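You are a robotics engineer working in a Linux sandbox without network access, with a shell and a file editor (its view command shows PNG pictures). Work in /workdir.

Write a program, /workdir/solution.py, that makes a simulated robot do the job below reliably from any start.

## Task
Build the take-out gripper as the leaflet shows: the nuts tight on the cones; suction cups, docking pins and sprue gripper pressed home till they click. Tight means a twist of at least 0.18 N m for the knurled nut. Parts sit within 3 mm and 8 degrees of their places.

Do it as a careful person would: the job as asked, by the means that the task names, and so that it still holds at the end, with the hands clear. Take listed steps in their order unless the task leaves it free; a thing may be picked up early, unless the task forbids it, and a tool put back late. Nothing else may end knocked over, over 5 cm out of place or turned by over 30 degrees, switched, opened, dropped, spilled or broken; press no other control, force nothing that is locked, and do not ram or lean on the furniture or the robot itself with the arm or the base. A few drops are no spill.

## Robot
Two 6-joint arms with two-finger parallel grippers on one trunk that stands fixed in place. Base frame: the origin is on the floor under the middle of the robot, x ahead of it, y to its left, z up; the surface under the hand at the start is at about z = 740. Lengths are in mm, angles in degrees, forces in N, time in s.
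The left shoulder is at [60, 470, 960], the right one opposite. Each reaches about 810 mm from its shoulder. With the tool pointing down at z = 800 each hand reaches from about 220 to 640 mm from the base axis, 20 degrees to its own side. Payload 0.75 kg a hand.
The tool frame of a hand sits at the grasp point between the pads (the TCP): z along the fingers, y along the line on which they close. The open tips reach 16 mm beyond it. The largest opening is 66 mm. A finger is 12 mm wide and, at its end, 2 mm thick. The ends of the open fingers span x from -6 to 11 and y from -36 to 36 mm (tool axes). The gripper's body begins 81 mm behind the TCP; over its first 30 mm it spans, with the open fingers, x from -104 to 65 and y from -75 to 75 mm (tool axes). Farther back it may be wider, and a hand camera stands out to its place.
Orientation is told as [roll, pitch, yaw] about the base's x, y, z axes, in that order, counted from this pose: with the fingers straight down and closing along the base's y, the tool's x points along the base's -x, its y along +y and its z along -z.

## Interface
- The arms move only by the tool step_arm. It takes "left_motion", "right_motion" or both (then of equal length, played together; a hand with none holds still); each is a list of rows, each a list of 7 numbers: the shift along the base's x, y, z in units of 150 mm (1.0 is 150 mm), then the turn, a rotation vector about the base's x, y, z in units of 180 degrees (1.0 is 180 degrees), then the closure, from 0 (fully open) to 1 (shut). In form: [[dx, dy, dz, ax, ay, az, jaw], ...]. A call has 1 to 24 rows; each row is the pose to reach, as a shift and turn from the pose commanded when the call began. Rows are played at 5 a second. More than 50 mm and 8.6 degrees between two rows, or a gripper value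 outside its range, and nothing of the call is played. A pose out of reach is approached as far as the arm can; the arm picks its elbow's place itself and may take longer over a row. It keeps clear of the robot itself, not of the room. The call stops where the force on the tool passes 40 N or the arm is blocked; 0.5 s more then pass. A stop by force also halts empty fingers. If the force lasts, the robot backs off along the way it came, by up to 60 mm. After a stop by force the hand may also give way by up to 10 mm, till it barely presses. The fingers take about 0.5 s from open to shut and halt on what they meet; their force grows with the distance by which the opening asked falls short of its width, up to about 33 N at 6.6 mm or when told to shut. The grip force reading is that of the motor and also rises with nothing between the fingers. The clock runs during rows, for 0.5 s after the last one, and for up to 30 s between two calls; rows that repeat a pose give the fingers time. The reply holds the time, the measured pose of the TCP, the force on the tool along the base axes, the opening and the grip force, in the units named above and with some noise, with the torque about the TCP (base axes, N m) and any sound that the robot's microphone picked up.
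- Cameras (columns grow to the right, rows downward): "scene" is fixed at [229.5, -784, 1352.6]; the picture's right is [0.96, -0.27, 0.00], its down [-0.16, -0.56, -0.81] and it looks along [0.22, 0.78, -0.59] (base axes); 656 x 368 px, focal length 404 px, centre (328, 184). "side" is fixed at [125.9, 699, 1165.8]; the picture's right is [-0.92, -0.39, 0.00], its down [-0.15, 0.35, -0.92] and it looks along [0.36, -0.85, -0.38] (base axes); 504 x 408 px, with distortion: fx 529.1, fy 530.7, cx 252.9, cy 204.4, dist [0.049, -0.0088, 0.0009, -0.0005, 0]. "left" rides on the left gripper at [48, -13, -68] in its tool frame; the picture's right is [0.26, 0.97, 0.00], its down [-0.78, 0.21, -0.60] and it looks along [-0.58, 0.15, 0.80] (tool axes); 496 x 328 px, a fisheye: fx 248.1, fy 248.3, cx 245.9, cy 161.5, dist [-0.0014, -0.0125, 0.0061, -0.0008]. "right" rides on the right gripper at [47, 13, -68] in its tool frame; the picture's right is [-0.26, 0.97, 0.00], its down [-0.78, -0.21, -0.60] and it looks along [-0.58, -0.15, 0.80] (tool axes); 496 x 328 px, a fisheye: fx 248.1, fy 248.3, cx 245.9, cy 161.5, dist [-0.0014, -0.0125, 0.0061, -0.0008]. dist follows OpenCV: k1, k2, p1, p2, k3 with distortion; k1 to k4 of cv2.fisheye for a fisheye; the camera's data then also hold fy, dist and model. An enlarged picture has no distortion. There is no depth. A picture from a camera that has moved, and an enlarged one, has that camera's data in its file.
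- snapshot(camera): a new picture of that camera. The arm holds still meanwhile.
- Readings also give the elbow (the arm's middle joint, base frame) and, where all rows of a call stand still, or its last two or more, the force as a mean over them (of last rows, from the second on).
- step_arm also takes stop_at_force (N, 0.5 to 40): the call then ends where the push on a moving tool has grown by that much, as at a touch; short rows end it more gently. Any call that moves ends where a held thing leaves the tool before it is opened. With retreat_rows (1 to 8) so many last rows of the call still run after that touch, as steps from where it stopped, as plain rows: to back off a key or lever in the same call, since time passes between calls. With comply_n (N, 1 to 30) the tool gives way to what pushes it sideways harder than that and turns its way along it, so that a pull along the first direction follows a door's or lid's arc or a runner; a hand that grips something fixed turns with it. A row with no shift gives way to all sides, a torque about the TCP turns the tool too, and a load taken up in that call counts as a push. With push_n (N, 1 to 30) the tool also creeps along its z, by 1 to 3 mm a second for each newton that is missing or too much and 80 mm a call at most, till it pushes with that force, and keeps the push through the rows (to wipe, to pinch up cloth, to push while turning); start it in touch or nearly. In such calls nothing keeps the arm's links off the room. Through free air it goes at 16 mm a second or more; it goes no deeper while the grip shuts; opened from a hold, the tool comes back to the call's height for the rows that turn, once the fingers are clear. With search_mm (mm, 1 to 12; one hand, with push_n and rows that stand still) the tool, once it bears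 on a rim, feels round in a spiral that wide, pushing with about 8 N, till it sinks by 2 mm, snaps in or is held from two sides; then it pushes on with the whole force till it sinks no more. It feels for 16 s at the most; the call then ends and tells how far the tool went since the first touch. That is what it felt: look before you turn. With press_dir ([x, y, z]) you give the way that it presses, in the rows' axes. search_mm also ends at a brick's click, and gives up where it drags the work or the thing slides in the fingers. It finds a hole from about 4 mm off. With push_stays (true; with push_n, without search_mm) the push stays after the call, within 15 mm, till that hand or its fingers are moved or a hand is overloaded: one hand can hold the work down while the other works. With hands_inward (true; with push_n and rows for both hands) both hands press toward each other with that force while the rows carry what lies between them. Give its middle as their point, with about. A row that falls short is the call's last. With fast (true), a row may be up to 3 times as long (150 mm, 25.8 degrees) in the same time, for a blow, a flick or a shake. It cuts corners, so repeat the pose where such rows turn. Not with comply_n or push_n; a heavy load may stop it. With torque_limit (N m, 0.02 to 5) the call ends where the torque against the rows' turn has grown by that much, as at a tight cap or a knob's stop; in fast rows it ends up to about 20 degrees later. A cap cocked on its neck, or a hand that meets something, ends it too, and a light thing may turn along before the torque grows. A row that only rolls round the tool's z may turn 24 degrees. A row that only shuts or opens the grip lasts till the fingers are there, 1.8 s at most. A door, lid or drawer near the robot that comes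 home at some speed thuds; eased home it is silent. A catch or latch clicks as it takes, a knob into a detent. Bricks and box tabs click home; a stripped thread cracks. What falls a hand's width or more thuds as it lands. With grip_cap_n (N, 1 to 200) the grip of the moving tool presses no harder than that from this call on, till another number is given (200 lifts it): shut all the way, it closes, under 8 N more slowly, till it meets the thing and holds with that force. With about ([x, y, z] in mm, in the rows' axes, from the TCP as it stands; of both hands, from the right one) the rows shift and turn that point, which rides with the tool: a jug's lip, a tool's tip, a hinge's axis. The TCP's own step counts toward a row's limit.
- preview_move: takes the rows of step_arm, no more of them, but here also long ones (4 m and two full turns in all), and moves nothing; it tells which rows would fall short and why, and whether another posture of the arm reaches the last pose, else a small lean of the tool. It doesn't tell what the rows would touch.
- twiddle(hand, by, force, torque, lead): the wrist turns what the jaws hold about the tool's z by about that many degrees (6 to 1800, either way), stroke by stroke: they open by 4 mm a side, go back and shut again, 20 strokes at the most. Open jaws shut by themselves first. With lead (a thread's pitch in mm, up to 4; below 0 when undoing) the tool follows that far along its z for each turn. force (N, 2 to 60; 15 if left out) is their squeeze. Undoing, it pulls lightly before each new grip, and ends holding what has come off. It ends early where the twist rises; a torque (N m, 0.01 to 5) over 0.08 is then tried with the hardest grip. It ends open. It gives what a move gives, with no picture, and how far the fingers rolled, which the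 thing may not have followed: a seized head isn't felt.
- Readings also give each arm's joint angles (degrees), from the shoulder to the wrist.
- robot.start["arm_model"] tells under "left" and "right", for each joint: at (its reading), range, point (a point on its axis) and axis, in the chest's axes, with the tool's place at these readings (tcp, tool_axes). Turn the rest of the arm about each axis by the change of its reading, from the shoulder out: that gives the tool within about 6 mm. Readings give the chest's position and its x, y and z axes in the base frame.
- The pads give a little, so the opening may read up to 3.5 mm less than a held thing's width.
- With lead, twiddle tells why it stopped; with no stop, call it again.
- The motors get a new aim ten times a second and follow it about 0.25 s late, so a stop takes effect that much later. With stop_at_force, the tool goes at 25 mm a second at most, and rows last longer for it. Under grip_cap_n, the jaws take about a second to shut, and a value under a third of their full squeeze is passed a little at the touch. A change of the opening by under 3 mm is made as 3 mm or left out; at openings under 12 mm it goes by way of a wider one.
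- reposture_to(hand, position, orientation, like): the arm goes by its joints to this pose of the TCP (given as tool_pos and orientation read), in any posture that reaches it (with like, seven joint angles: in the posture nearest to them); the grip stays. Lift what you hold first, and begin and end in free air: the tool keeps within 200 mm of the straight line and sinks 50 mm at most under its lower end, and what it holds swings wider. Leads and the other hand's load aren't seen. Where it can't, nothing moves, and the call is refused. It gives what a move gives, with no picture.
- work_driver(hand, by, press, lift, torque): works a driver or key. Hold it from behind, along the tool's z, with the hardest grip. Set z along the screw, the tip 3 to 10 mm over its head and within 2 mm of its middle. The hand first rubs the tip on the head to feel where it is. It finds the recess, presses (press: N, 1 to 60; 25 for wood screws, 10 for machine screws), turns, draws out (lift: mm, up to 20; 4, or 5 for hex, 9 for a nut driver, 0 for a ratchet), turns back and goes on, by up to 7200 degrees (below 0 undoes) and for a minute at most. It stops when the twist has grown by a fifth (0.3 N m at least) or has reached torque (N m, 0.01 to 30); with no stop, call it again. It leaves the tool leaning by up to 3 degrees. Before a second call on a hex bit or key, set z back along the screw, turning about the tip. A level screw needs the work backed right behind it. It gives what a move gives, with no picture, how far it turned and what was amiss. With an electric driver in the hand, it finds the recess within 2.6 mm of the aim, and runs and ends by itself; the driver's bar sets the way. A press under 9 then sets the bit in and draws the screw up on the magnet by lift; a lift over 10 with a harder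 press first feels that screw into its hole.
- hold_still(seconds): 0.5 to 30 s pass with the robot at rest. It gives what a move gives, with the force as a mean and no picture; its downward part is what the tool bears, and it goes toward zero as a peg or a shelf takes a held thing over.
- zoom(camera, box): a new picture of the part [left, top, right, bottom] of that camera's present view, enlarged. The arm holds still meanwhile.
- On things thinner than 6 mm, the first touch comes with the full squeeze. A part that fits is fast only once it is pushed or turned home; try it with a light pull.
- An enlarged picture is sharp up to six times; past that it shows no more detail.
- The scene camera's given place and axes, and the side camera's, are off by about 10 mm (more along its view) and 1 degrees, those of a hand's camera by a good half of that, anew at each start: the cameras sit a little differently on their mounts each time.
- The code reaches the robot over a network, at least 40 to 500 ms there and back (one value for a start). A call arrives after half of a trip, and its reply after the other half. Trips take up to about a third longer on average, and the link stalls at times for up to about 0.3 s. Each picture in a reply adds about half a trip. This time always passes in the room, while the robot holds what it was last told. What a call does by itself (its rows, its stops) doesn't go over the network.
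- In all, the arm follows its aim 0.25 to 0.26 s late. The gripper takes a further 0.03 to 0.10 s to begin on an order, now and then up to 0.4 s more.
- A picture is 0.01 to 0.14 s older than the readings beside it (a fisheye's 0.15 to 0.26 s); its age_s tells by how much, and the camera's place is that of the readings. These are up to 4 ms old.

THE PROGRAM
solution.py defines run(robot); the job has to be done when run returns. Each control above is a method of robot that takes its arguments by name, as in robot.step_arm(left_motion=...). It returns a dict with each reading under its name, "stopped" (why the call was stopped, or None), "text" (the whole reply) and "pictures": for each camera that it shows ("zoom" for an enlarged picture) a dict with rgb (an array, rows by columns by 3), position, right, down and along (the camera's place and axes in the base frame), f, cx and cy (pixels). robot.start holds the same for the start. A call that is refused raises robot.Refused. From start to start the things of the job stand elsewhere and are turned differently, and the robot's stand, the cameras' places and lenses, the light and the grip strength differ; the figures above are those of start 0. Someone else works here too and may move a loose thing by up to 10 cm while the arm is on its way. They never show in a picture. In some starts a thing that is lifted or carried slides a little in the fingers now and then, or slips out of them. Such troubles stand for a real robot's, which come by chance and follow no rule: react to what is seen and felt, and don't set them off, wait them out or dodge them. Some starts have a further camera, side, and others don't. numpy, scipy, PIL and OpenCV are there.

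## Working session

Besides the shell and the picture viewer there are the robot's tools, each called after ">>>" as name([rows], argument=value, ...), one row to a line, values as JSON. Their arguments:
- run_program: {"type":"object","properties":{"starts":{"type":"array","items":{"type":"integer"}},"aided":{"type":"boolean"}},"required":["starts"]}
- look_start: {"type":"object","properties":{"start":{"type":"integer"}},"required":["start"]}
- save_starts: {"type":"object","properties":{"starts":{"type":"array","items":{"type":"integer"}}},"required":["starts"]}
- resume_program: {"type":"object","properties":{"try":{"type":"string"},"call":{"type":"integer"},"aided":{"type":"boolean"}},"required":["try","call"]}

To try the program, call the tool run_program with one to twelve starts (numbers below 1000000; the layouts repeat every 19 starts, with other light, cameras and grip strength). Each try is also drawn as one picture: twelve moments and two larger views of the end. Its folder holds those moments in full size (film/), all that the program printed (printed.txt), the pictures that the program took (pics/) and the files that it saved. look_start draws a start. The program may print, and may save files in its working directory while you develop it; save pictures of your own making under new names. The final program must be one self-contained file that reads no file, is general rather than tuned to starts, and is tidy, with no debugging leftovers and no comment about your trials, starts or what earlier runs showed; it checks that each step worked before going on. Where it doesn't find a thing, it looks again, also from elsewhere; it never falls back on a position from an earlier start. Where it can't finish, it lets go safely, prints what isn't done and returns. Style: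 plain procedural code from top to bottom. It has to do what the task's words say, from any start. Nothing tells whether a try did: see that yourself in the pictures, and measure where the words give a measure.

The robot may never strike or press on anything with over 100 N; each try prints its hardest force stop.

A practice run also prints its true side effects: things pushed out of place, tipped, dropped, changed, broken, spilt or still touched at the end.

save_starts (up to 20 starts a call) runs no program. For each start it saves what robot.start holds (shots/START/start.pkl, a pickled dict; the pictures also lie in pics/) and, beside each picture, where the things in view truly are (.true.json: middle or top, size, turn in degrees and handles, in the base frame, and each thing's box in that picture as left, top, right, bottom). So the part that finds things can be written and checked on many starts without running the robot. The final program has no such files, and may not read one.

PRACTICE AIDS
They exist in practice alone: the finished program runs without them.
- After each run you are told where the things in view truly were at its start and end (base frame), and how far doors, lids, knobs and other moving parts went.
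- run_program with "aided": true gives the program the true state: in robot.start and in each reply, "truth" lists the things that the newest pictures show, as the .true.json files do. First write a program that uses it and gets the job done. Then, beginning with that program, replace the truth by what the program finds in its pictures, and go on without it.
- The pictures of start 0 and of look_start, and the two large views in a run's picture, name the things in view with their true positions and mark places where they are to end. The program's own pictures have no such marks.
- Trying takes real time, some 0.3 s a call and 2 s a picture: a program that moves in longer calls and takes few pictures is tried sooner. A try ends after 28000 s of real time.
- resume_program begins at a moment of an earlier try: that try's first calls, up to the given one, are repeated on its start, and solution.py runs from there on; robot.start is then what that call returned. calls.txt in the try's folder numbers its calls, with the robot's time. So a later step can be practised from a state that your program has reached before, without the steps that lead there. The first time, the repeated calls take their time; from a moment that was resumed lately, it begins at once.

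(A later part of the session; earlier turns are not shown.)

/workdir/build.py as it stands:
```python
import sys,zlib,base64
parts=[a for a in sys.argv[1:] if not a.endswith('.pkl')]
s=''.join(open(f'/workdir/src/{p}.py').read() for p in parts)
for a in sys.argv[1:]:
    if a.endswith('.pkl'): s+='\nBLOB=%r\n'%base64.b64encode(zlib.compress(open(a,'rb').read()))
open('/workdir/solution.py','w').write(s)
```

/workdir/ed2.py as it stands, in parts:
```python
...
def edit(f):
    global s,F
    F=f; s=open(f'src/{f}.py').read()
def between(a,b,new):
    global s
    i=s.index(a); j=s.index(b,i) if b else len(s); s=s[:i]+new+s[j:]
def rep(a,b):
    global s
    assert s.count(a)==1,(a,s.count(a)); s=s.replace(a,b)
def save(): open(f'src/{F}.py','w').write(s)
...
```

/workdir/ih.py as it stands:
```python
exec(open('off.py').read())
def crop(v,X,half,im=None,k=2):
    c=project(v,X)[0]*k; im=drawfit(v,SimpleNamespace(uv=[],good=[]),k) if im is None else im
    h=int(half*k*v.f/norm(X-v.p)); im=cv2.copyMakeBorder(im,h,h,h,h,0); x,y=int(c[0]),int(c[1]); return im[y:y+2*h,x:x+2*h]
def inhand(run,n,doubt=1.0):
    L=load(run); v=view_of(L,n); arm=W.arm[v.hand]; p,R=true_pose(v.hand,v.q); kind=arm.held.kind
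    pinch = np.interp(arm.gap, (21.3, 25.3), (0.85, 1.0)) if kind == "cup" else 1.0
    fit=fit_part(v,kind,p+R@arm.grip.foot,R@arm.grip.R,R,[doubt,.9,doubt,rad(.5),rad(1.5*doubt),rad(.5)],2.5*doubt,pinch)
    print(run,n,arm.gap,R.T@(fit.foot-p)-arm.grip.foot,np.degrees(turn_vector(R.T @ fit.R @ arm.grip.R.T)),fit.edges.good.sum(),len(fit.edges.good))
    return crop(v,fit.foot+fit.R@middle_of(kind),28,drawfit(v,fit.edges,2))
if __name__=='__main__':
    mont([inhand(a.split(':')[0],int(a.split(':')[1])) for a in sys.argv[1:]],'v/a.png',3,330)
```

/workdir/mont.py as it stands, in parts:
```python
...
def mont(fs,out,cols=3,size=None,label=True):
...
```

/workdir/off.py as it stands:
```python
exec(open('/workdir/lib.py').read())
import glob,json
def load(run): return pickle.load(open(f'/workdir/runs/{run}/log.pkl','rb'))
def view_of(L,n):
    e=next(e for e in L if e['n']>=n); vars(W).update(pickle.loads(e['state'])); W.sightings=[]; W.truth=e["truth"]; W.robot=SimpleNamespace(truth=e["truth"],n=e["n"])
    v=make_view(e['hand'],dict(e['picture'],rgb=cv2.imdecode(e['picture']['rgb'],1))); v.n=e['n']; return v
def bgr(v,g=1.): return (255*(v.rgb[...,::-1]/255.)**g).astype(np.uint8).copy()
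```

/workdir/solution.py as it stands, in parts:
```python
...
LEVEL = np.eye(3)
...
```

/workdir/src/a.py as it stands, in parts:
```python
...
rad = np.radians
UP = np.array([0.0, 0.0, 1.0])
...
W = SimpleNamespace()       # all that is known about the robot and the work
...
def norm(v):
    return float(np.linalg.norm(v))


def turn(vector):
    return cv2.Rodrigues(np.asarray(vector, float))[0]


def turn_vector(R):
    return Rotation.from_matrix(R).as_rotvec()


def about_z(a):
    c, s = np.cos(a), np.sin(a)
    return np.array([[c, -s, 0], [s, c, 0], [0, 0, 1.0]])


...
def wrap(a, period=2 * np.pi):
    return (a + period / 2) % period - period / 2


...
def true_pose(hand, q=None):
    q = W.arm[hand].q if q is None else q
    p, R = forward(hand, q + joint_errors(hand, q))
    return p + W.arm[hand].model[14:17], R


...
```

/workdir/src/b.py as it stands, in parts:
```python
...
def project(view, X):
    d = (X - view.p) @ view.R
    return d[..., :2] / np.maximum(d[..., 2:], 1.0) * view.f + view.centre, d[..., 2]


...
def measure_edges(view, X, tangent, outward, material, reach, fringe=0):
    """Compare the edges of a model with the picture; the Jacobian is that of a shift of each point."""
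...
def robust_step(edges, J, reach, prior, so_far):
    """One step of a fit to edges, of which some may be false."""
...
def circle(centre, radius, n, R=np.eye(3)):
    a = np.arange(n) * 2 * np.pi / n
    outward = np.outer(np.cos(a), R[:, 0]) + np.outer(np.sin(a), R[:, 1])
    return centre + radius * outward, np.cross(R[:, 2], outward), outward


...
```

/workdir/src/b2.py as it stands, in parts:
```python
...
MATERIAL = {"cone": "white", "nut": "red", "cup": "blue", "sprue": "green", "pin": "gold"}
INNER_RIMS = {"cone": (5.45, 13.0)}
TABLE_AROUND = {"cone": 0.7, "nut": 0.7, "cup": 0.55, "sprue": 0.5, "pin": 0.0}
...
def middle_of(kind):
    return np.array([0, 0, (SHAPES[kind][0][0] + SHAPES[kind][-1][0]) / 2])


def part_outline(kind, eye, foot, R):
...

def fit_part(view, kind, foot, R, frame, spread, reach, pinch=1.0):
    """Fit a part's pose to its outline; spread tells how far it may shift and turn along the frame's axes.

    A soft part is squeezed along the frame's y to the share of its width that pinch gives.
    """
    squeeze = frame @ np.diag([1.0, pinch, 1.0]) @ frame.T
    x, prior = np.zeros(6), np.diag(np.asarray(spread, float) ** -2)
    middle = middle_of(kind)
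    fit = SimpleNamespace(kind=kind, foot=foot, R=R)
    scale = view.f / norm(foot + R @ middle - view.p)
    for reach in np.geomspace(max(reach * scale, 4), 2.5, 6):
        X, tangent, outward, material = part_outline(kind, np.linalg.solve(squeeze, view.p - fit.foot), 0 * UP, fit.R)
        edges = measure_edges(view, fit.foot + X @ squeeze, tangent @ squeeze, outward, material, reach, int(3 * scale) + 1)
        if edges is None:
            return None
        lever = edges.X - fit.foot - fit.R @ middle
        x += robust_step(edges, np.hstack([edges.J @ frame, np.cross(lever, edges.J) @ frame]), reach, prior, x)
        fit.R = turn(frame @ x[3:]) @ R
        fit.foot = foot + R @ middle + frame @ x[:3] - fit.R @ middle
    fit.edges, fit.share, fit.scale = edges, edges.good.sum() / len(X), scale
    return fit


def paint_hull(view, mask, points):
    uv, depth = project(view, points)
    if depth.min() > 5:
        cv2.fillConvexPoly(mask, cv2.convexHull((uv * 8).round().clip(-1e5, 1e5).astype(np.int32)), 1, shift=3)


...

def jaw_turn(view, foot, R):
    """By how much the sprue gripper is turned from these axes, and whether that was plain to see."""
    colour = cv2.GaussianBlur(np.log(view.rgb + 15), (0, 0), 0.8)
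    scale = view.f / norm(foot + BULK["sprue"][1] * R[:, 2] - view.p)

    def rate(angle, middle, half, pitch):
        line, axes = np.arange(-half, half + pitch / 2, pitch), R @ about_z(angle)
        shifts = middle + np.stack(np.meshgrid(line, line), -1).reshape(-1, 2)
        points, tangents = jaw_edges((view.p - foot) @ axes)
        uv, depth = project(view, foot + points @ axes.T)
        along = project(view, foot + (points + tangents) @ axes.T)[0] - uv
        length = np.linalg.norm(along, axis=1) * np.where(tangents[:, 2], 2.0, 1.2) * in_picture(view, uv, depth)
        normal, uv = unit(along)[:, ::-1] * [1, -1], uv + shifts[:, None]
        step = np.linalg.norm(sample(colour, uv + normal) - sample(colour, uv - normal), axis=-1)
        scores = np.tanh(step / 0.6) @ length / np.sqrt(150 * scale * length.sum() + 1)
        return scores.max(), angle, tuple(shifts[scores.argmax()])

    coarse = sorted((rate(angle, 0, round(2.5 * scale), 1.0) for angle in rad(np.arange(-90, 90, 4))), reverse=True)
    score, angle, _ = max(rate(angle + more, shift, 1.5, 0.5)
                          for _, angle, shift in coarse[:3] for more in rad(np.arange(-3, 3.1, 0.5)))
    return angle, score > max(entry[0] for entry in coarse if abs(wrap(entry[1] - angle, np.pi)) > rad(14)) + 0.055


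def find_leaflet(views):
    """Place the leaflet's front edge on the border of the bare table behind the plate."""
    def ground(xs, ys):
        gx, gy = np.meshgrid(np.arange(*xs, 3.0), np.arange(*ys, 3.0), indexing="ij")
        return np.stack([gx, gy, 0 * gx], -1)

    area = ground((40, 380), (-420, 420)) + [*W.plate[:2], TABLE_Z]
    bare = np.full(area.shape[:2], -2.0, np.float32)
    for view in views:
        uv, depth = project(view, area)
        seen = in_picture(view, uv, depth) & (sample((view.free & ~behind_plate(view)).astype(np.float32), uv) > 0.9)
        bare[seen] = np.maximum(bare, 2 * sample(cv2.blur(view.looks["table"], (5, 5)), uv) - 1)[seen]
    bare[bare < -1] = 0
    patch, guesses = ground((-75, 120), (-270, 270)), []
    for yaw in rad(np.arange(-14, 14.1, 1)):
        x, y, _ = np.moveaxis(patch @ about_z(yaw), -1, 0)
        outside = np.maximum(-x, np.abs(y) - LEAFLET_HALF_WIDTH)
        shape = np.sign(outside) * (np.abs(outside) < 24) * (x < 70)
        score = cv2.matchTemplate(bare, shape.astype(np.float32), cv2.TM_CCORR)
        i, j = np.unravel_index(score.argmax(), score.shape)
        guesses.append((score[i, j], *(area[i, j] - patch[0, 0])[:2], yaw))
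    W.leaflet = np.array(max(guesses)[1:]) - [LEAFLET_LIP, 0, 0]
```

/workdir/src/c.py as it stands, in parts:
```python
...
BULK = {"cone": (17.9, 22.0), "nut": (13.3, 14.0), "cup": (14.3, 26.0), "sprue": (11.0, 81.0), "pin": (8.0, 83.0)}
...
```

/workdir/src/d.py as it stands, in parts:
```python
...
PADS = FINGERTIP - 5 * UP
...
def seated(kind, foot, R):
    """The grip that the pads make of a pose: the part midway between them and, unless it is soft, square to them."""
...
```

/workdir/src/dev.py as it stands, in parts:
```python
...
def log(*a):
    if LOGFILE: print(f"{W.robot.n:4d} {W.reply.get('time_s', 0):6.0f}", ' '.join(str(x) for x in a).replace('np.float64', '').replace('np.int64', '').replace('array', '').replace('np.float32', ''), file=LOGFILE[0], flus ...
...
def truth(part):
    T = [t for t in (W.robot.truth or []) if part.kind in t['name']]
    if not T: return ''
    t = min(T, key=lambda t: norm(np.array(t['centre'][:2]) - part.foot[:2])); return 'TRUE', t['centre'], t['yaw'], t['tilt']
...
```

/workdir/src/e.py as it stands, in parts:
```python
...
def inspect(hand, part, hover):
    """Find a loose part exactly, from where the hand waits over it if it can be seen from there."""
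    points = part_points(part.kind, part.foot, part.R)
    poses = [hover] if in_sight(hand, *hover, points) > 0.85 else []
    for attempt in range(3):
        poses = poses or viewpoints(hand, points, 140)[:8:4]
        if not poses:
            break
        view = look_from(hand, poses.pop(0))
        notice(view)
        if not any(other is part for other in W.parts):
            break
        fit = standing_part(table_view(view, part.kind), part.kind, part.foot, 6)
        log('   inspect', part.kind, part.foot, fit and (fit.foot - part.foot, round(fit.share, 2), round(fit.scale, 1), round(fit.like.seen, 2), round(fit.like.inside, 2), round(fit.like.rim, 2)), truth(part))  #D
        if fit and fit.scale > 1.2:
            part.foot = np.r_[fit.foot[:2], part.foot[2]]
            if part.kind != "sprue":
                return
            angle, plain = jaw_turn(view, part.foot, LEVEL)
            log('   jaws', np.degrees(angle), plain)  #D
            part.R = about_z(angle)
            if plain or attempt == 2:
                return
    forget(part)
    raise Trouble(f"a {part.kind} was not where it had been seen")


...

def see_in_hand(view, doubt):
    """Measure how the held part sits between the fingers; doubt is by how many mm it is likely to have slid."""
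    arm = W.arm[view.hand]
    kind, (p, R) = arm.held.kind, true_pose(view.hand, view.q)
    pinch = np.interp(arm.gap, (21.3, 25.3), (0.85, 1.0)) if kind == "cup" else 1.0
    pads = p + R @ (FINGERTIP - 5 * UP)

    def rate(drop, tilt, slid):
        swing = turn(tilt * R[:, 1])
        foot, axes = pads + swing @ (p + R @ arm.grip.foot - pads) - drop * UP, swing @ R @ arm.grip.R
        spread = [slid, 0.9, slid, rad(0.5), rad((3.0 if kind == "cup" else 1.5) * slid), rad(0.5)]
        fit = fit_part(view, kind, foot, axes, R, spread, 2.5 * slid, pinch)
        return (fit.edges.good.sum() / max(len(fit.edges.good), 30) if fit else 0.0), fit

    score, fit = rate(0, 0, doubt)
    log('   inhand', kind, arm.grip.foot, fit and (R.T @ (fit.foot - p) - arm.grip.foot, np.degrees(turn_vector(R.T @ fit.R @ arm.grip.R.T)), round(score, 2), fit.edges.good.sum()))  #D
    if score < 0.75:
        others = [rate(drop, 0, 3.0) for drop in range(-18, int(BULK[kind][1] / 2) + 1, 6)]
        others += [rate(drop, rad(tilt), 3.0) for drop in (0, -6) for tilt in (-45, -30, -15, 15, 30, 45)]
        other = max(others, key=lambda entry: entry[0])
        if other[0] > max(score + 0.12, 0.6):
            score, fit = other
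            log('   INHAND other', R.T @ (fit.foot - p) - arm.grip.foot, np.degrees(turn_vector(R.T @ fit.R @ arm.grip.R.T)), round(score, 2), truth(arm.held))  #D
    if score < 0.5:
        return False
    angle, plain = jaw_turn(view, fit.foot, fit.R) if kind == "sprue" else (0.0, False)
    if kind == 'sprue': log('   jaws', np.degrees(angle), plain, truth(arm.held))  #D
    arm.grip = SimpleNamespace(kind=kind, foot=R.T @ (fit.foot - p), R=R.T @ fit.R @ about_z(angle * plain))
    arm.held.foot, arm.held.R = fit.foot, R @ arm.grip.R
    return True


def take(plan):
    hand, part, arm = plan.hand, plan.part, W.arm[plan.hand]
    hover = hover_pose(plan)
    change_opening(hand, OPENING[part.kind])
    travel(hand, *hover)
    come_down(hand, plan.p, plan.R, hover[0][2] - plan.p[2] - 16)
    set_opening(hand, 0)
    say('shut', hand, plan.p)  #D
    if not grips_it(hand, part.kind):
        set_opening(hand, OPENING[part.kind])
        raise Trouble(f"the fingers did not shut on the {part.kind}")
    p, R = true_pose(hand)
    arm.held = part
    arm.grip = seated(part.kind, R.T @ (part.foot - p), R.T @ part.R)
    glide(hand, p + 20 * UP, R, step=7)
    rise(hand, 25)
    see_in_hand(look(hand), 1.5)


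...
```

```bash
cd /workdir && cat ih4.py ih3.py; cat lib.py | head -40; python3 build.py a b b2 c d e dev f; cat sub.py
```

```text
exec(open('ih.py').read().split("if __name__")[0])
import re
def job(d):
    L=load(d); lines=open(f'runs/{d}/log.txt').read().split('\n'); res=[]; last=None
    for k,l in enumerate(lines):
        m=re.match(r'\s*(\d+)\s+\d+\s+inhand (\w+)',l)
        if not m or ' plate ' not in lines[k-1]: continue
        n=int(m.group(1)); kind=m.group(2); v=view_of(L,n); arm=W.arm[v.hand]
        fitted=fit_camera(without(v,raised_parts(v)),(7,5,3,2),4.0,rad(1.5))
        ok=see_in_hand(v,1.0); p,R=true_pose(v.hand,v.q)
        f,A=arm.held.foot,arm.held.R; c=f+A[:,2]*BULK[kind][1]/2
        cc=fitted.p+fitted.R@v.R.T@(c-v.p); rel=about_z(-W.plate[3])@(cc-W.plate[:3])
        P=np.r_[np.round((W.plate[:2]-(5,-10))/50)*50+(5,-10),790]
        T=[t for t in W.truth if kind in t['name']]; t=min(T,key=lambda t:norm(t['centre']-c))
        e=rel-(t['centre']-P); hx=unit(np.cross(R[:,1],UP)); hx*=np.sign(hx@R[:,0])
        res.append(dict(d=d,n=n,kind=kind,ok=ok,hand=v.hand,tooltilt=np.degrees(np.arcsin(R[2,0])),e=np.array([e@hx,e@R[:,1],e[2]]),tilt=np.degrees(np.arccos(min(1,A[2,2]))),true=t['tilt'],y=arm.grip.foot[1],gap=arm.gap))
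    return res
if __name__=='__main__':
    from multiprocessing import Pool
    ds=[os.path.basename(d) for d in sorted(glob.glob('runs/01[57]_*'))]
    with Pool(2) as P: R=sum(P.map(job,ds,1),[])
    pickle.dump(R,open('ih4.pkl','wb'))
    for kind in SHAPES:
        for lo,hi in ((-60,-25),(-25,-5),(-5,5),(5,25),(25,60)):
            r=[x for x in R if x['kind']==kind and lo<=x['tooltilt']<hi and x['ok'] and x['true']<4]
            if r: E=np.array([x['e'] for x in r]); print(kind,lo,hi,len(r),'mean',E.mean(0),'sd',E.std(0),'y %.1f %.1f'%(np.mean([x['y'] for x in r]),np.std([x['y'] for x in r])))
    print([(x['d'][4:].replace('start',''),x['n'],x['kind'],int(x['ok']),round(x['tilt']),x['true']) for x in R if abs(x['true']-x['tilt'])>3 and x['true']<70])
exec(open('ih.py').read().split("if __name__")[0])
def show(run,n,half=45):
    L=load(run); v=view_of(L,n); arm=W.arm[v.hand]; p,R=true_pose(v.hand,v.q); kind=arm.held.kind
    see_in_hand(v,1.0); f,A=arm.held.foot,arm.held.R
    pinch = np.interp(arm.gap, (21.3, 25.3), (0.85, 1.0)) if kind == "cup" else 1.0
    fit=fit_part(v,kind,f,A,R,[FIXED]*6,1.0,pinch)
    T=[t for t in W.truth if kind in t['name']]; c=f+A[:,2]*BULK[kind][1]/2; t=min(T,key=lambda t:norm(t['centre']-c))
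    print(run,n,kind,'gap',arm.gap,'tooltilt %.0f'%np.degrees(np.arcsin(R[2,0])),'grip',arm.grip.foot,'tilt %.1f'%np.degrees(np.arccos(A[2,2])),'true',t['tilt'],t['centre']-c,fit.edges.good.sum(),len(fit.edges.good))
    return crop(v,f+A@middle_of(kind),half if kind!='cup' else 26,drawfit(v,fit.edges,2))
if __name__=='__main__':
    mont([show('017_start'+a.split(':')[0],int(a.split(':')[1])) for a in sys.argv[1:]],'v/a.png',3,360)
import sys,os;sys.path.insert(0,'/workdir')
for _p in ('a','b','b2','c','d','e','f','dev'):
    _f=f'/workdir/src/{_p}.py'
    if os.path.exists(_f): exec(compile(open(_f).read(),_f,'exec'))
from lay import layout
from mont import mont
def sub(f,a,b,n=1):
    s=open(f'/workdir/src/{f}.py').read(); assert s.count(a)==1 or (n==0 and a in s),(f,a,s.count(a)); open(f'/workdir/src/{f}.py','w').write(s.replace(a,b))
```

```bash
cd /workdir && cat ih.py | head -30; python3 ih4.py; python3 - <<'EOF'
import pickle
R=pickle.load(open('/workdir/ih4.pkl','rb'))
import collections
print(collections.Counter((r['kind'],r['ok']) for r in R))
print([(r['d'][4:].replace('start',''),r['n'],r['kind'],round(r['tooltilt']),r['true']) for r in R if not r['ok']])
print([(r['d'][4:].replace('start',''),r['n'],round(r['tooltilt']),round(r['tilt'],1),r['true']) for r in R if r['kind']=='sprue'])
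EOF
```

```text
exec(open('off.py').read())
def crop(v,X,half,im=None,k=2):
    c=project(v,X)[0]*k; im=drawfit(v,SimpleNamespace(uv=[],good=[]),k) if im is None else im
    h=int(half*k*v.f/norm(X-v.p)); im=cv2.copyMakeBorder(im,h,h,h,h,0); x,y=int(c[0]),int(c[1]); return im[y:y+2*h,x:x+2*h]
def inhand(run,n,doubt=1.0):
    L=load(run); v=view_of(L,n); arm=W.arm[v.hand]; p,R=true_pose(v.hand,v.q); kind=arm.held.kind
    pinch = np.interp(arm.gap, (21.3, 25.3), (0.85, 1.0)) if kind == "cup" else 1.0
    fit=fit_part(v,kind,p+R@arm.grip.foot,R@arm.grip.R,R,[doubt,.9,doubt,rad(.5),rad(1.5*doubt),rad(.5)],2.5*doubt,pinch)
    print(run,n,arm.gap,R.T@(fit.foot-p)-arm.grip.foot,np.degrees(turn_vector(R.T @ fit.R @ arm.grip.R.T)),fit.edges.good.sum(),len(fit.edges.good))
    return crop(v,fit.foot+fit.R@middle_of(kind),28,drawfit(v,fit.edges,2))
if __name__=='__main__':
    mont([inhand(a.split(':')[0],int(a.split(':')[1])) for a in sys.argv[1:]],'v/a.png',3,330)
cone -60 -25 3 mean [ 0.1 -0.1  0.3] sd [0.3 0.2 0.1] y -0.1 0.4
cone -25 -5 13 mean [ 0.2 -0.1  0.4] sd [0.4 0.3 0.3] y 0.2 0.3
cone -5 5 10 mean [0.  0.1 0.3] sd [0.4 0.3 0.5] y -0.1 0.3
cone 5 25 2 mean [ 0.3 -0.1  0.4] sd [0.  0.2 0.6] y -0.1 0.4
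cone 25 60 3 mean [-0.2  0.   0.5] sd [0.2 0.2 0.5] y -0.1 0.1
nut -60 -25 5 mean [-0.3  0.   0.2] sd [0.3 0.2 0.3] y -0.0 0.3
nut -25 -5 11 mean [-0.6  0.1 -0. ] sd [0.3 0.3 0.4] y 0.1 0.4
nut -5 5 11 mean [0.1 0.2 0.1] sd [0.4 0.3 0.3] y -0.1 0.3
cup -60 -25 3 mean [-0.4 -0.1 -0.3] sd [0.4 0.  0.4] y 0.4 0.2
cup -25 -5 15 mean [-0.1  0.1  0.1] sd [0.6 0.3 0.6] y 0.2 0.6
cup -5 5 29 mean [-0.2 -0.1  0.2] sd [0.4 0.4 0.8] y 0.2 0.4
sprue -60 -25 5 mean [-0.6  0.2  0.2] sd [0.4 0.2 0.1] y -0.1 0.1
sprue -25 -5 6 mean [ 0.2 -0.   0.8] sd [0.3 0.3 0.4] y 0.5 0.2
sprue -5 5 4 mean [0.  0.3 0.6] sd [0.1 0.1 0.4] y 0.1 0.5
sprue 25 60 1 mean [ 0.6 -0.   0.8] sd [0. 0. 0.] y -0.3 0.0
pin -60 -25 2 mean [-0.3  0.5  0.3] sd [0.  0.1 0.7] y -0.2 0.1
pin -25 -5 3 mean [-0.3 -0.6  0.2] sd [0.2 0.4 0.3] y 1.1 0.3
pin -5 5 16 mean [-0.3 -0.  -0. ] sd [0.5 0.5 1.8] y 0.1 0.6
[('42', 262, 'cup', 1, 1, 4), ('46', 249, 'cup', 1, 3, 6), ('46', 289, 'cup', 1, 1, 4), ('47', 147, 'cup', 1, 1, 5), ('58', 659, 'sprue', 1, 1, 7), ('58', 679, 'sprue', 1, 1, 7), ('58', 699, 'sprue', 1, 1, 12), ('58', 721, 'sprue', 1, 2, 12), ('58', 742, 'sprue', 1, 0, 12), ('58', 761, 'sprue', 1, 0, 12), ('58', 783, 'sprue', 1, 0, 13), ('58', 803, 'sprue', 1, 7, 13), ('58', 805, 'sprue', 1, 0, 20), ('58', 828, 'sprue', 1, 2, 22), ('59', 953, 'cup', 1, 7, 18), ('59', 973, 'cup', 1, 1, 14), ('59', 992, 'cup', 1, 1, 14), ('59', 1010, 'cup', 1, 0, 14), ('59', 1028, 'cup', 1, 0, 15), ('59', 1045, 'cup', 1, 1, 14), ('60', 1249, 'cup', 1, 2, 7), ('63', 706, 'cup', 1, 1, 4), ('69', 930, 'cup', 1, 2, 10)]
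Counter({('cup', True): 63, ('cup', False): 34, ('cone', True): 31, ('nut', True): 28, ('sprue', True): 26, ('pin', True): 22, ('cone', False): 2})
[('62', 804, 'cup', 1, 83), ('62', 806, 'cup', 0, 82), ('62', 822, 'cup', 0, 87), ('62', 841, 'cup', 0, 87), ('62', 860, 'cup', 0, 88), ('62', 878, 'cup', 0, 88), ('62', 897, 'cup', -1, 88), ('62', 914, 'cup', 0, 88), ('62', 931, 'cup', 0, 88), ('62', 951, 'cup', -1, 89), ('62', 953, 'cup', 0, 89), ('62', 971, 'cup', 0, 88), ('62', 990, 'cup', 0, 89), ('62', 1009, 'cup', 0, 89), ('62', 1027, 'cup', 0, 89), ('62', 1045, 'cup', 0, 89), ('62', 1067, 'cup', 0, 89), ('62', 1085, 'cup', 0, 89), ('62', 1106, 'cup', 0, 89), ('62', 1108, 'cup', 1, 89), ('62', 1126, 'cup', 0, 89), ('62', 1145, 'cup', 0, 89), ('62', 1164, 'cup', 0, 89), ('62', 1182, 'cup', 0, 89), ('62', 1200, 'cup', 0, 90), ('62', 1220, 'cup', 0, 89), ('62', 1238, 'cup', 0, 90), ('62', 1259, 'cup', 0, 89), ('62', 1261, 'cup', 0, 89), ('62', 1280, 'cup', 0, 90), ('62', 1299, 'cup', 0, 90), ('62', 1316, 'cup', 0, 90), ('62', 1335, 'cup', 0, 90), ('62', 1353, 'cup', 0, 90), ('72', 95, 'cone', -40, 1), ('72', 97, 'cone', -40, 1)]
[('39', 69, 36, np.float64(1.1), 3), ('41', 63, -20, np.float64(0.5), 1), ('42', 62, 0, np.float64(0.6), 0), ('44', 68, 0, np.float64(0.4), 0), ('46', 62, -19, np.float64(0.3), 1), ('47', 60, -18, np.float64(0.3), 2), ('58', 659, 37, np.float64(1.3), 7), ('58', 679, 38, np.float64(1.1), 7), ('58', 699, 34, np.float64(0.8), 12), ('58', 721, 34, np.float64(1.7), 12), ('58', 742, 34, np.float64(0.4), 12), ('58', 761, 34, np.float64(0.1), 12), ('58', 783, 34, np.float64(0.3), 13), ('58', 803, 34, np.float64(6.8), 13), ('58', 805, 28, np.float64(0.4), 20), ('58', 828, 29, np.float64(1.7), 22), ('59', 733, -37, np.float64(2.3), 3), ('59', 749, -40, np.float64(0.4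), 1), ('59', 766, -40, np.float64(0.5), 1), ('59', 783, -40, np.float64(0.5), 1), ('59', 801, -40, np.float64(0.3), 1), ('60', 849, -14, np.float64(1.6), 1), ('62', 732, -16, np.float64(2.9), 2), ('62', 751, -13, np.float64(0.3), 1), ('63', 667, 1, np.float64(0.7), 1), ('69', 720, 0, np.float64(0.7), 0)]
```

```bash
cd /workdir && grep -n -E "sprue|jaws|shut" runs/017_start58/log.txt | head -12 | cut -c1-220; python3 ih3.py 58:659 58:699 59:733 59:953 59:973 69:930
```

```text
20:  53     95    shut err [-0.6 -0.1 -1.2] F [-0.9  1.   2.8] Tz 0.03 gap 33.9
45:  87    143    shut err [-1.3  0.2 -0.3] F [-1.4  0.9  3.5] Tz -0.01 gap 34.8
68: 118    182    shut err [ 0.5 -0.5  0.1] F [ 0.6 -0.1  0.4] Tz -0.02 gap 34.8
91: 150    232    shut err [-1.  -1.1 -1.1] F [ 0.  -0.2  4.5] Tz -0.03 gap 34.8
116: 183    275    shut err [ 1.   0.  -0.3] F [-1.6  0.1  3.7] Tz -0.02 gap 24.9
179: 284    446    shut err [-0.3  0.1 -0.4] F [ 1.5 -0.4  1.1] Tz -0.05 gap 25.8
242: 399    623    shut err [-1.3  0.1 -1. ] F [ 0.5 -1.   3.1] Tz 0.03 gap 25.8
310: 529    822    shut err [-0.9  0.9 -1.5] F [-6.4  3.7  1.7] Tz -0.03 gap 25.8
365: 638    993 plan sprue [ 340.  -169.5  740. ] [  0.   0. -12.] right score -4.1 shift None z [-0.4 -0.5 -0.8] [  0.   0. -12.]
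366: 641   1000    inspect sprue [ 339.6 -170.3  740. ] (([ 0. , -0. , -0.1]), (0.75), 1.4, (1.0), (0.58), (0.0)) ('TRUE', [339.0, -165.0, 780.0], 59.0, 0)
367: 641   1000    jaws -31.0 False
368: 644   1008    inspect sprue [ 339.6 -170.3  740. ] (([-0.9,  0.8, -0.1]), (0.69), 1.4, (1.0), (0.53), (0.0)) ('TRUE', [339.0, -165.0, 780.0], 59.0, 0)
017_start58 659 sprue gap 20.6 tooltilt 37 grip [-14.8  -1.8  37.6] tilt 1.3 true 7 [-5.1  3.6 -0.3] 84 106
017_start58 699 sprue gap 20.6 tooltilt 34 grip [-13.1  -3.2  40.2] tilt 0.8 true 12 [-4.9  2.   1.1] 90 108
017_start59 733 sprue gap 20.6 tooltilt -37 grip [21.8  0.  29.9] tilt 2.3 true 3 [-3.5  1.5 -0.2] 98 104
017_start59 953 cup gap 22.1 tooltilt 15 grip [-6.1 -0.6 24.7] tilt 7.1 true 18 [-2.5  5.2  2.9] 32 47
017_start59 973 cup gap 25.9 tooltilt 10 grip [-0.6 -1.2 22.2] tilt 1.3 true 14 [-3.6  2.8 -0. ] 40 56
017_start69 930 cup gap 20.1 tooltilt -13 grip [ 6.4 -1.3 21.4] tilt 2.2 true 10 [-5.9 -1.8  0.6] 45 72
```

View /workdir/v/a.png

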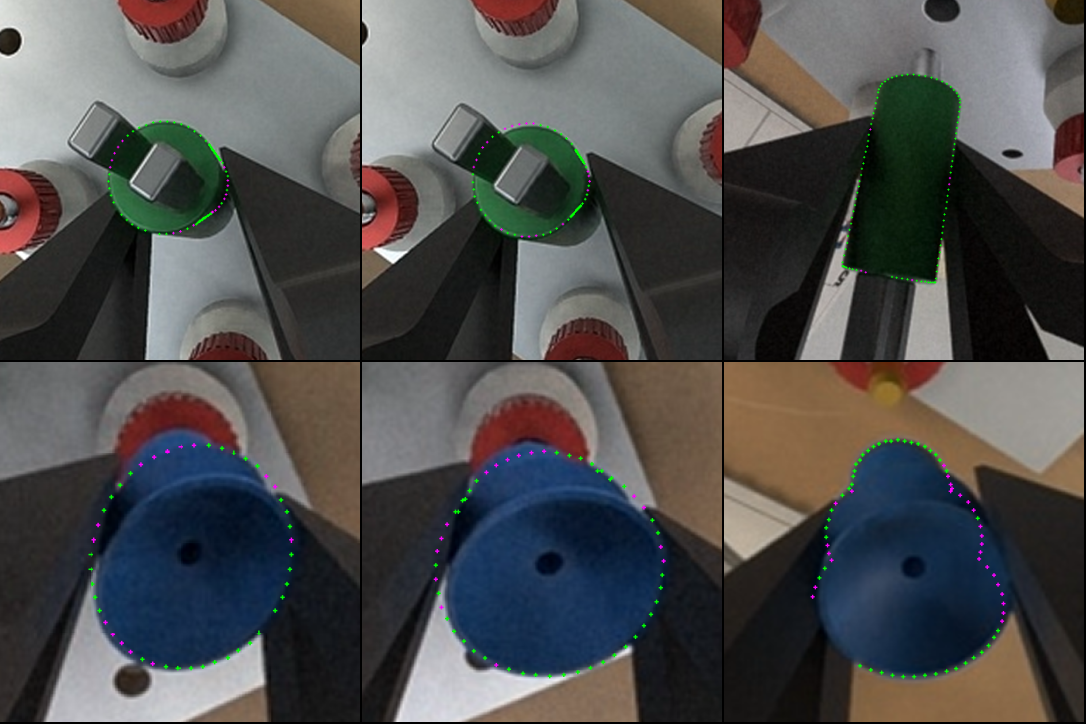

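```bash
cd /workdir && cat > ed6.py <<'EOF'
from ed2 import *
edit('b2')
between('def fit_part(','def paint_hull','''def fit_part(view, kind, foot, R, frame, spread, reach, pinch=1.0, mark=None):
    """Fit a part's pose to its outline; spread tells how far it may shift and turn along the frame's axes.

    A soft part is squeezed along the frame's y to the share of its width that pinch gives.
    A mark is the pixel at which a point of the part's axis was found.
    """
    squeeze = frame @ np.diag([1.0, pinch, 1.0]) @ frame.T
    x, middle = np.zeros(6), middle_of(kind)
    fit = SimpleNamespace(kind=kind, foot=foot, R=R)
    scale = view.f / norm(foot + R @ middle - view.p)

    def by_pose(X, J):
        return np.hstack([J @ frame, np.cross(X - fit.foot - fit.R @ middle, J) @ frame])

    for reach in np.geomspace(max(reach * scale, 4), 2.5, 6):
        X, tangent, outward, material = part_outline(kind, np.linalg.solve(squeeze, view.p - fit.foot), 0 * UP, fit.R)
        edges = measure_edges(view, fit.foot + X @ squeeze, tangent @ squeeze, outward, material, reach, int(3 * scale) + 1)
        if edges is None:
            return None
        prior = np.diag(np.asarray(spread, float) ** -2)
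        pull = prior @ x
        if mark is not None:
            point = fit.foot + MARK_HEIGHT[kind] * fit.R[:, 2]
            uv = project(view, point)[0]
            J = by_pose(point, (project(view, point + 0.1 * LEVEL)[0] - uv).T / 0.1)
            prior, pull = prior + 4 * J.T @ J, pull - 4 * J.T @ (mark - uv)
        x += robust_step(edges, by_pose(edges.X, edges.J), reach, prior, np.linalg.solve(prior, pull))
        fit.R = turn(frame @ x[3:]) @ R
        fit.foot = foot + R @ middle + frame @ x[:3] - fit.R @ middle
    fit.edges, fit.share, fit.scale = edges, edges.good.sum() / len(X), scale
    return fit


def find_dot(view, near):
    """The pixel of the dark dot in the bowl of a cup that is near a point, or None."""
    scale, light = view.f / norm(near - view.p), np.log(view.light)
    contrast = cv2.GaussianBlur(light, (0, 0), 2.0 * scale) - cv2.GaussianBlur(light, (0, 0), 0.6 * scale)
    blue = cv2.morphologyEx((view.looks["blue"] > 0.4).astype(np.uint8), cv2.MORPH_CLOSE, np.ones((int(4 * scale),) * 2))
    rows, columns = np.indices(light.shape)
    close = np.linalg.norm(np.stack([columns, rows], -1) - project(view, near)[0], axis=-1) < 12 * scale
    inside = cv2.distanceTransform(blue, cv2.DIST_L2, 3) > 3.5 * scale
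    darker = np.min([np.roll(cv2.GaussianBlur(light, (0, 0), 0.5 * scale), np.round(shift[:2]).astype(int), (0, 1))
                     for shift in circle(0 * UP, 2.4 * scale, 10)[0]], 0) - cv2.GaussianBlur(light, (0, 0), 0.5 * scale)
    best = np.unravel_index(np.argmax(darker * close * inside), light.shape)
    W.dbg = darker[best] * close[best] * inside[best]  #D
    if (darker * close * inside)[best] < 0.12:
        return None
    weight = np.maximum(contrast - contrast[best] / 2, 0) * (np.hypot(rows - best[0], columns - best[1]) < 2 * scale)
    return np.array([(weight * columns).sum(), (weight * rows).sum()]) / weight.sum()


''')
rep('INNER_RIMS =','MARK_HEIGHT = {"cup": 20.0, "sprue": 75.0}\nINNER_RIMS =')
save()
EOF
python3 ed6.py; cat > dot.py <<'EOF'
exec(open('ih.py').read().split("if __name__")[0])
R=pickle.load(open('ih4.pkl','rb')); ims=[]; L=None; d0=None; out=[]
for r in R:
    if r['kind']!='cup' or r['true']>60: continue
    if r['d']!=d0: L=load(r['d']); d0=r['d']
    v=view_of(L,r['n']); arm=W.arm[v.hand]; see_in_hand(v,1.0); f,A=arm.held.foot,arm.held.R
    uv=find_dot(v,f+20*A[:,2])
    if uv is None: print('none',r['d'],r['n'],round(r['tooltilt']),W.dbg); ims.append(crop(v,f+A@middle_of('cup'),26)); continue
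    hs=np.arange(10,30,.1); e=np.linalg.norm(project(v,f+hs[:,None]*A[:,2])[0]-uv,axis=1)
    out.append((round(r['tooltilt']),r['true'],hs[e.argmin()],e.min(),W.dbg,r['gap']))
np.set_printoptions(precision=2)
o=np.array(sorted(out)); print(o[::2]); print(len(o))
if ims: mont(ims[:12],'v/a.png',4,250)
EOF
python3 dot.py
```

```text
none 015_start39 194 -25 0.076283574
none 015_start41 202 -32 0.012999654
none 015_start47 301 -31 0.031139731
[[-22.     5.    18.3    0.7    0.48  21.3 ]
 [-21.     7.    18.1    2.44   0.67  20.3 ]
 [-20.     1.    19.     0.23   0.67  21.8 ]
 [-19.     1.    19.1    0.13   0.7   21.1 ]
 [-19.     2.    19.4    0.27   0.39  21.6 ]
 [-17.     2.    19.     0.01   0.45  21.4 ]
 [-14.     7.    18.5    0.61   0.51  25.1 ]
 [-13.     3.    18.2    0.26   0.53  21.3 ]
 [-13.    10.    17.4    2.03   0.71  20.1 ]
 [-11.     2.    18.6    0.06   0.61  21.1 ]
 [-10.     4.    19.5    0.13   0.48  23.9 ]
 [ -7.     6.    19.6    0.59   0.46  24.1 ]
 [ -2.     1.    18.9    0.26   0.79  21.7 ]
 [ -1.     1.    18.6    0.09   0.65  21.6 ]
 [ -1.     1.    18.7    0.18   0.65  21.5 ]
 [ -1.     1.    18.8    0.05   0.62  21.5 ]
 [  0.     0.    18.4    0.05   0.78  21.7 ]
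 [  0.     0.    18.5    0.14   0.68  21.6 ]
 [  0.     0.    18.8    0.04   0.74  21.4 ]
 [  0.     1.    18.5    0.05   0.65  21.6 ]
 [  0.     1.    18.5    0.37   0.77  21.6 ]
 [  0.     1.    18.6    0.28   0.81  25.1 ]
 [  0.     2.    18.6    0.01   0.62  21.2 ]
 [  1.     1.    18.2    0.08   0.87  21.3 ]
 [  1.     1.    18.7    0.1    0.62  21.7 ]
 [  2.     2.    18.9    0.46   0.69  25.3 ]
 [  2.     4.    19.4    0.63   0.72  21.7 ]
 [ 10.    14.    20.8    0.58   0.69  25.9 ]
 [ 12.    14.    20.5    0.79   0.64  25.7 ]
 [ 12.    15.    20.8    0.35   0.61  25.7 ]]
60
```

```bash
cd /workdir && cat > ed7.py <<'EOF'
from ed2 import *
edit('b2')
between('def find_dot(','def paint_hull','''def find_dot(view, near):
    """The pixel of the dark dot in the bowl of a cup that is near a point, or None."""
    scale = view.f / norm(near - view.p)
    light = cv2.GaussianBlur(np.log(view.light), (0, 0), 0.5 * scale)
    blue = cv2.morphologyEx((view.looks["blue"] > 0.4).astype(np.uint8), cv2.MORPH_CLOSE, np.ones((int(4 * scale),) * 2))
    pixels = np.stack(np.indices(light.shape)[::-1], -1)
    possible = np.linalg.norm(pixels - project(view, near)[0], axis=-1) < 12 * scale
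    possible &= cv2.distanceTransform(blue, cv2.DIST_L2, 3) > 3.5 * scale
    ring = np.min([np.roll(light, np.round(shift[:2]).astype(int), (0, 1)) for shift in circle(0 * UP, 2.4 * scale, 10)[0]], 0)
    darker = (ring - light) * possible
    if darker.max() < 0.2:
        return None
    core = (darker > darker.max() / 2) & (np.linalg.norm(pixels - pixels.reshape(-1, 2)[darker.argmax()], axis=-1) < 2 * scale)
    return np.average(pixels[core], 0, darker[core])


''')
rep('"cup": 20.0, "sprue": 75.0','"cup": 18.7, "sprue": 75.0')
between('def jaw_turn(','    colour = cv2','''def jaw_turn(view, foot, R, slack=2.5):
    """By how much the sprue gripper is turned from these axes, and the pixel between its jaws if they are plain to see."""
''')
between('    coarse = sorted((rate','def find_leaflet','''    coarse = sorted((rate(angle, 0, round(slack * scale), 1.0) for angle in rad(np.arange(-90, 90, 4))), reverse=True)
    score, angle, shift = max(rate(angle + more, shift, 1.5, 0.5)
                              for _, angle, shift in coarse[:3] for more in rad(np.arange(-3, 3.1, 0.5)))
    plain = score > max(entry[0] for entry in coarse if abs(wrap(entry[1] - angle, np.pi)) > rad(14)) + 0.055
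    return angle, project(view, foot + MARK_HEIGHT["sprue"] * R[:, 2])[0] + shift if plain else None


''')
save()
edit('e')
rep('''            angle, plain = jaw_turn(view, part.foot, LEVEL)
            log('   jaws', np.degrees(angle), plain)  #D
            part.R = about_z(angle)
            if plain or attempt == 2:''','''            angle, mark = jaw_turn(view, part.foot, LEVEL)
            log('   jaws', np.degrees(angle), mark)  #D
            part.R = about_z(angle)
            if mark is not None or attempt == 2:''')
between('def see_in_hand(','def take(','''def see_in_hand(view, doubt):
    """Measure how the held part sits between the fingers; doubt is by how many mm it is likely to have slid."""
    arm = W.arm[view.hand]
    kind, (p, R) = arm.held.kind, true_pose(view.hand, view.q)
    grip, soft = seated(kind, arm.grip.foot, arm.grip.R), kind == "cup"
    pinch = np.interp(arm.gap, (21.3, 25.3), (0.85, 1.0)) if soft else 1.0
    mark = find_dot(view, arm.held.foot + MARK_HEIGHT[kind] * arm.held.R[:, 2]) if soft else None

    def rate(slid, drop=0, tilt=0, roll=0):
        swing = turn(rad([roll, tilt, 0]))
        foot, axes = p + R @ (PADS + swing @ (grip.foot - PADS)) - drop * UP, R @ swing @ grip.R
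        give = (4.0 if soft else 1.5 if mark is None else 6.0) * slid
        spread = [slid, 0.8, slid, rad(give if soft else 0.5), rad(give), rad(give if soft else 0.5)]
        fit = fit_part(view, kind, foot, axes, R, spread, 2.5 * slid, pinch, mark)
        return (fit.edges.good.sum() / max(len(fit.edges.good), 30) if fit else 0.0), fit

    score, fit = rate(doubt)
    log('   inhand', kind, arm.grip.foot, fit and (R.T @ (fit.foot - p) - arm.grip.foot, np.degrees(turn_vector(R.T @ fit.R @ arm.grip.R.T)), round(score, 2), fit.edges.good.sum()), mark)  #D
    if score < 0.8:
        others = [rate(3.0, drop) for drop in range(-18, int(BULK[kind][1] / 2) + 1, 6)]
        others += [rate(3.0, drop, tilt) for drop in (0, -6) for tilt in (-45, -30, -15, 15, 30, 45)]
        others += [rate(2.0, 0, tilt, roll) for tilt in (-15, 0, 15) for roll in (-14, 14) if soft]
        other = max(others, key=lambda entry: entry[0])
        if other[0] > max(score + 0.08, 0.6):
            score, fit = other
            log('   INHAND other', R.T @ (fit.foot - p) - arm.grip.foot, np.degrees(turn_vector(R.T @ fit.R @ arm.grip.R.T)), round(score, 2), truth(arm.held))  #D
    W.dbg = score  #D
    if score < 0.5:
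        return False
    grip = SimpleNamespace(kind=kind, foot=R.T @ (fit.foot - p), R=R.T @ fit.R)
    if kind == "sprue":
        angle, mark = jaw_turn(view, fit.foot, fit.R, 5.0)
        log('   jaws', np.degrees(angle), mark, truth(arm.held))  #D
        if mark is not None:
            fit = rate(1.5)[1] or fit
            grip = SimpleNamespace(kind=kind, foot=R.T @ (fit.foot - p), R=R.T @ fit.R @ about_z(angle))
    arm.grip, arm.held.foot, arm.held.R = grip, fit.foot, R @ grip.R
    return True


''')
save()
EOF
python3 ed7.py; sed -i 's/y=arm.grip.foot\[1\],/y=arm.grip.foot[1],score=W.dbg,/' ih4.py; time python3 ih4.py | tail -12; python3 - <<'EOF'
import pickle, numpy as np
R=pickle.load(open('/workdir/ih4.pkl','rb'))
import collections
print(collections.Counter((r['kind'],r['ok']) for r in R))
for k in ('cup','sprue'): print([(round(r['tooltilt']),round(r['tilt']),r['true'],round(float(r['score']),2)) for r in R if r['kind']==k and r['ok']])
EOF
```

```text
nut -5 5 11 mean [0.  0.2 0.1] sd [0.4 0.3 0.3] y -0.1 0.3
cup -60 -25 3 mean [-0.4 -0.1 -0.2] sd [0.5 0.1 0.5] y 0.4 0.2
cup -25 -5 15 mean [-0.3  0.1  0.2] sd [0.5 0.3 0.5] y 0.1 0.7
cup -5 5 29 mean [-0.1 -0.1  0.2] sd [0.4 0.4 0.8] y 0.2 0.4
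sprue -60 -25 5 mean [-0.8 -0.   0.3] sd [0.3 0.5 0.1] y 0.1 0.1
sprue -25 -5 6 mean [-1.   0.4  0.8] sd [1.8 0.6 0.4] y 0.2 0.3
sprue -5 5 4 mean [0.  0.3 1. ] sd [0.1 0.1 0.4] y 0.1 0.6
sprue 25 60 1 mean [-0.  -0.2  1.6] sd [0. 0. 0.] y -0.9 0.0
pin -60 -25 2 mean [-0.2  0.5  0.3] sd [0.  0.1 0.7] y -0.2 0.0
pin -25 -5 3 mean [-0.3 -0.6  0.3] sd [0.1 0.4 0.3] y 1.1 0.3
pin -5 5 16 mean [-0.3  0.   0.6] sd [0.5 0.6 0.7] y 0.2 0.5
[('46', 62, 'sprue', 1, 20, 1), ('58', 761, 'sprue', 1, 8, 12), ('58', 783, 'sprue', 1, 10, 13), ('58', 803, 'sprue', 1, 10, 13), ('58', 805, 'sprue', 1, 5, 20), ('58', 828, 'sprue', 1, 6, 22), ('59', 1010, 'cup', 1, 4, 14), ('62', 751, 'sprue', 1, 4, 1), ('63', 297, 'nut', 1, 4, 1)]
Counter({('cup', True): 63, ('cup', False): 34, ('cone', True): 32, ('nut', True): 28, ('sprue', True): 26, ('pin', True): 22, ('cone', False): 1})
[(-19, 0, 1, 0.86), (-20, 1, 0, 0.86), (-25, 1, 2, 0.83), (-11, 1, 2, 0.87), (1, 1, 1, 0.92), (-11, 1, 1, 0.94), (-32, 2, 1, 0.85), (-19, 1, 1, 0.86), (0, 1, 1, 0.91), (1, 1, 1, 0.96), (0, 2, 2, 0.96), (-1, 2, 2, 0.96), (-18, 2, 2, 0.87), (-16, 4, 4, 0.8), (0, 2, 1, 0.91), (0, 0, 0, 0.94), (-21, 3, 4, 0.87), (0, 0, 0, 0.93), (-1, 2, 1, 0.88), (1, 1, 1, 0.94), (-1, 1, 1, 0.89), (-7, 3, 3, 0.85), (-7, 6, 6, 0.73), (-11, 4, 3, 0.77), (-10, 3, 4, 0.76), (0, 0, 1, 0.9), (-22, 3, 5, 0.92), (-13, 2, 3, 0.88), (-13, 4, 3, 0.86), (-31, 1, 2, 0.87), (2, 3, 2, 0.94), (-20, 2, 2, 0.85), (-20, 1, 1, 0.88), (15, 16, 18, 0.88), (10, 12, 14, 0.83), (10, 12, 14, 0.93), (12, 4, 14, 0.81), (12, 13, 15, 0.91), (12, 12, 14, 0.92), (3, 2, 3, 0.88), (2, 0, 2, 0.95), (-17, 1, 2, 0.92), (-14, 7, 7, 0.88), (-13, 2, 2, 0.89), (-21, 7, 7, 0.91), (2, 3, 4, 0.89), (2, 3, 3, 0.92), (0, 1, 0, 0.95), (0, 0, 0, 0.92), (0, 0, 1, 0.97), (-1, 1, 1, 0.95),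 (-1, 0, 1, 0.92), (-1, 1, 1, 0.9), (-1, 0, 1, 0.95), (-19, 3, 2, 0.85), (0, 1, 1, 0.97), (0, 1, 0, 0.91), (-2, 0, 1, 0.97), (-2, 1, 1, 0.89), (0, 1, 1, 0.88), (0, 7, 7, 0.89), (0, 1, 1, 0.92), (-13, 9, 10, 0.96)]
[(36, 3, 3, 0.94), (-20, 1, 1, 0.95), (0, 0, 0, 0.85), (0, 0, 0, 0.85), (-19, 20, 1, 0.92), (-18, 0, 2, 0.9), (37, 5, 7, 0.86), (38, 4, 7, 0.87), (34, 9, 12, 0.83), (34, 9, 12, 0.79), (34, 9, 12, 0.86), (34, 8, 12, 0.84), (34, 10, 13, 0.81), (34, 10, 13, 0.8), (28, 5, 20, 0.79), (29, 6, 22, 0.8), (-37, 2, 3, 0.93), (-40, 0, 1, 0.91), (-40, 1, 1, 0.91), (-40, 1, 1, 0.9), (-40, 4, 1, 0.93), (-14, 1, 1, 0.92), (-16, 4, 2, 0.79), (-13, 4, 1, 0.8), (1, 1, 1, 0.89), (0, 1, 0, 0.86)]
real	0m48.551s
user	1m20.836s
sys	0m1.982s
```

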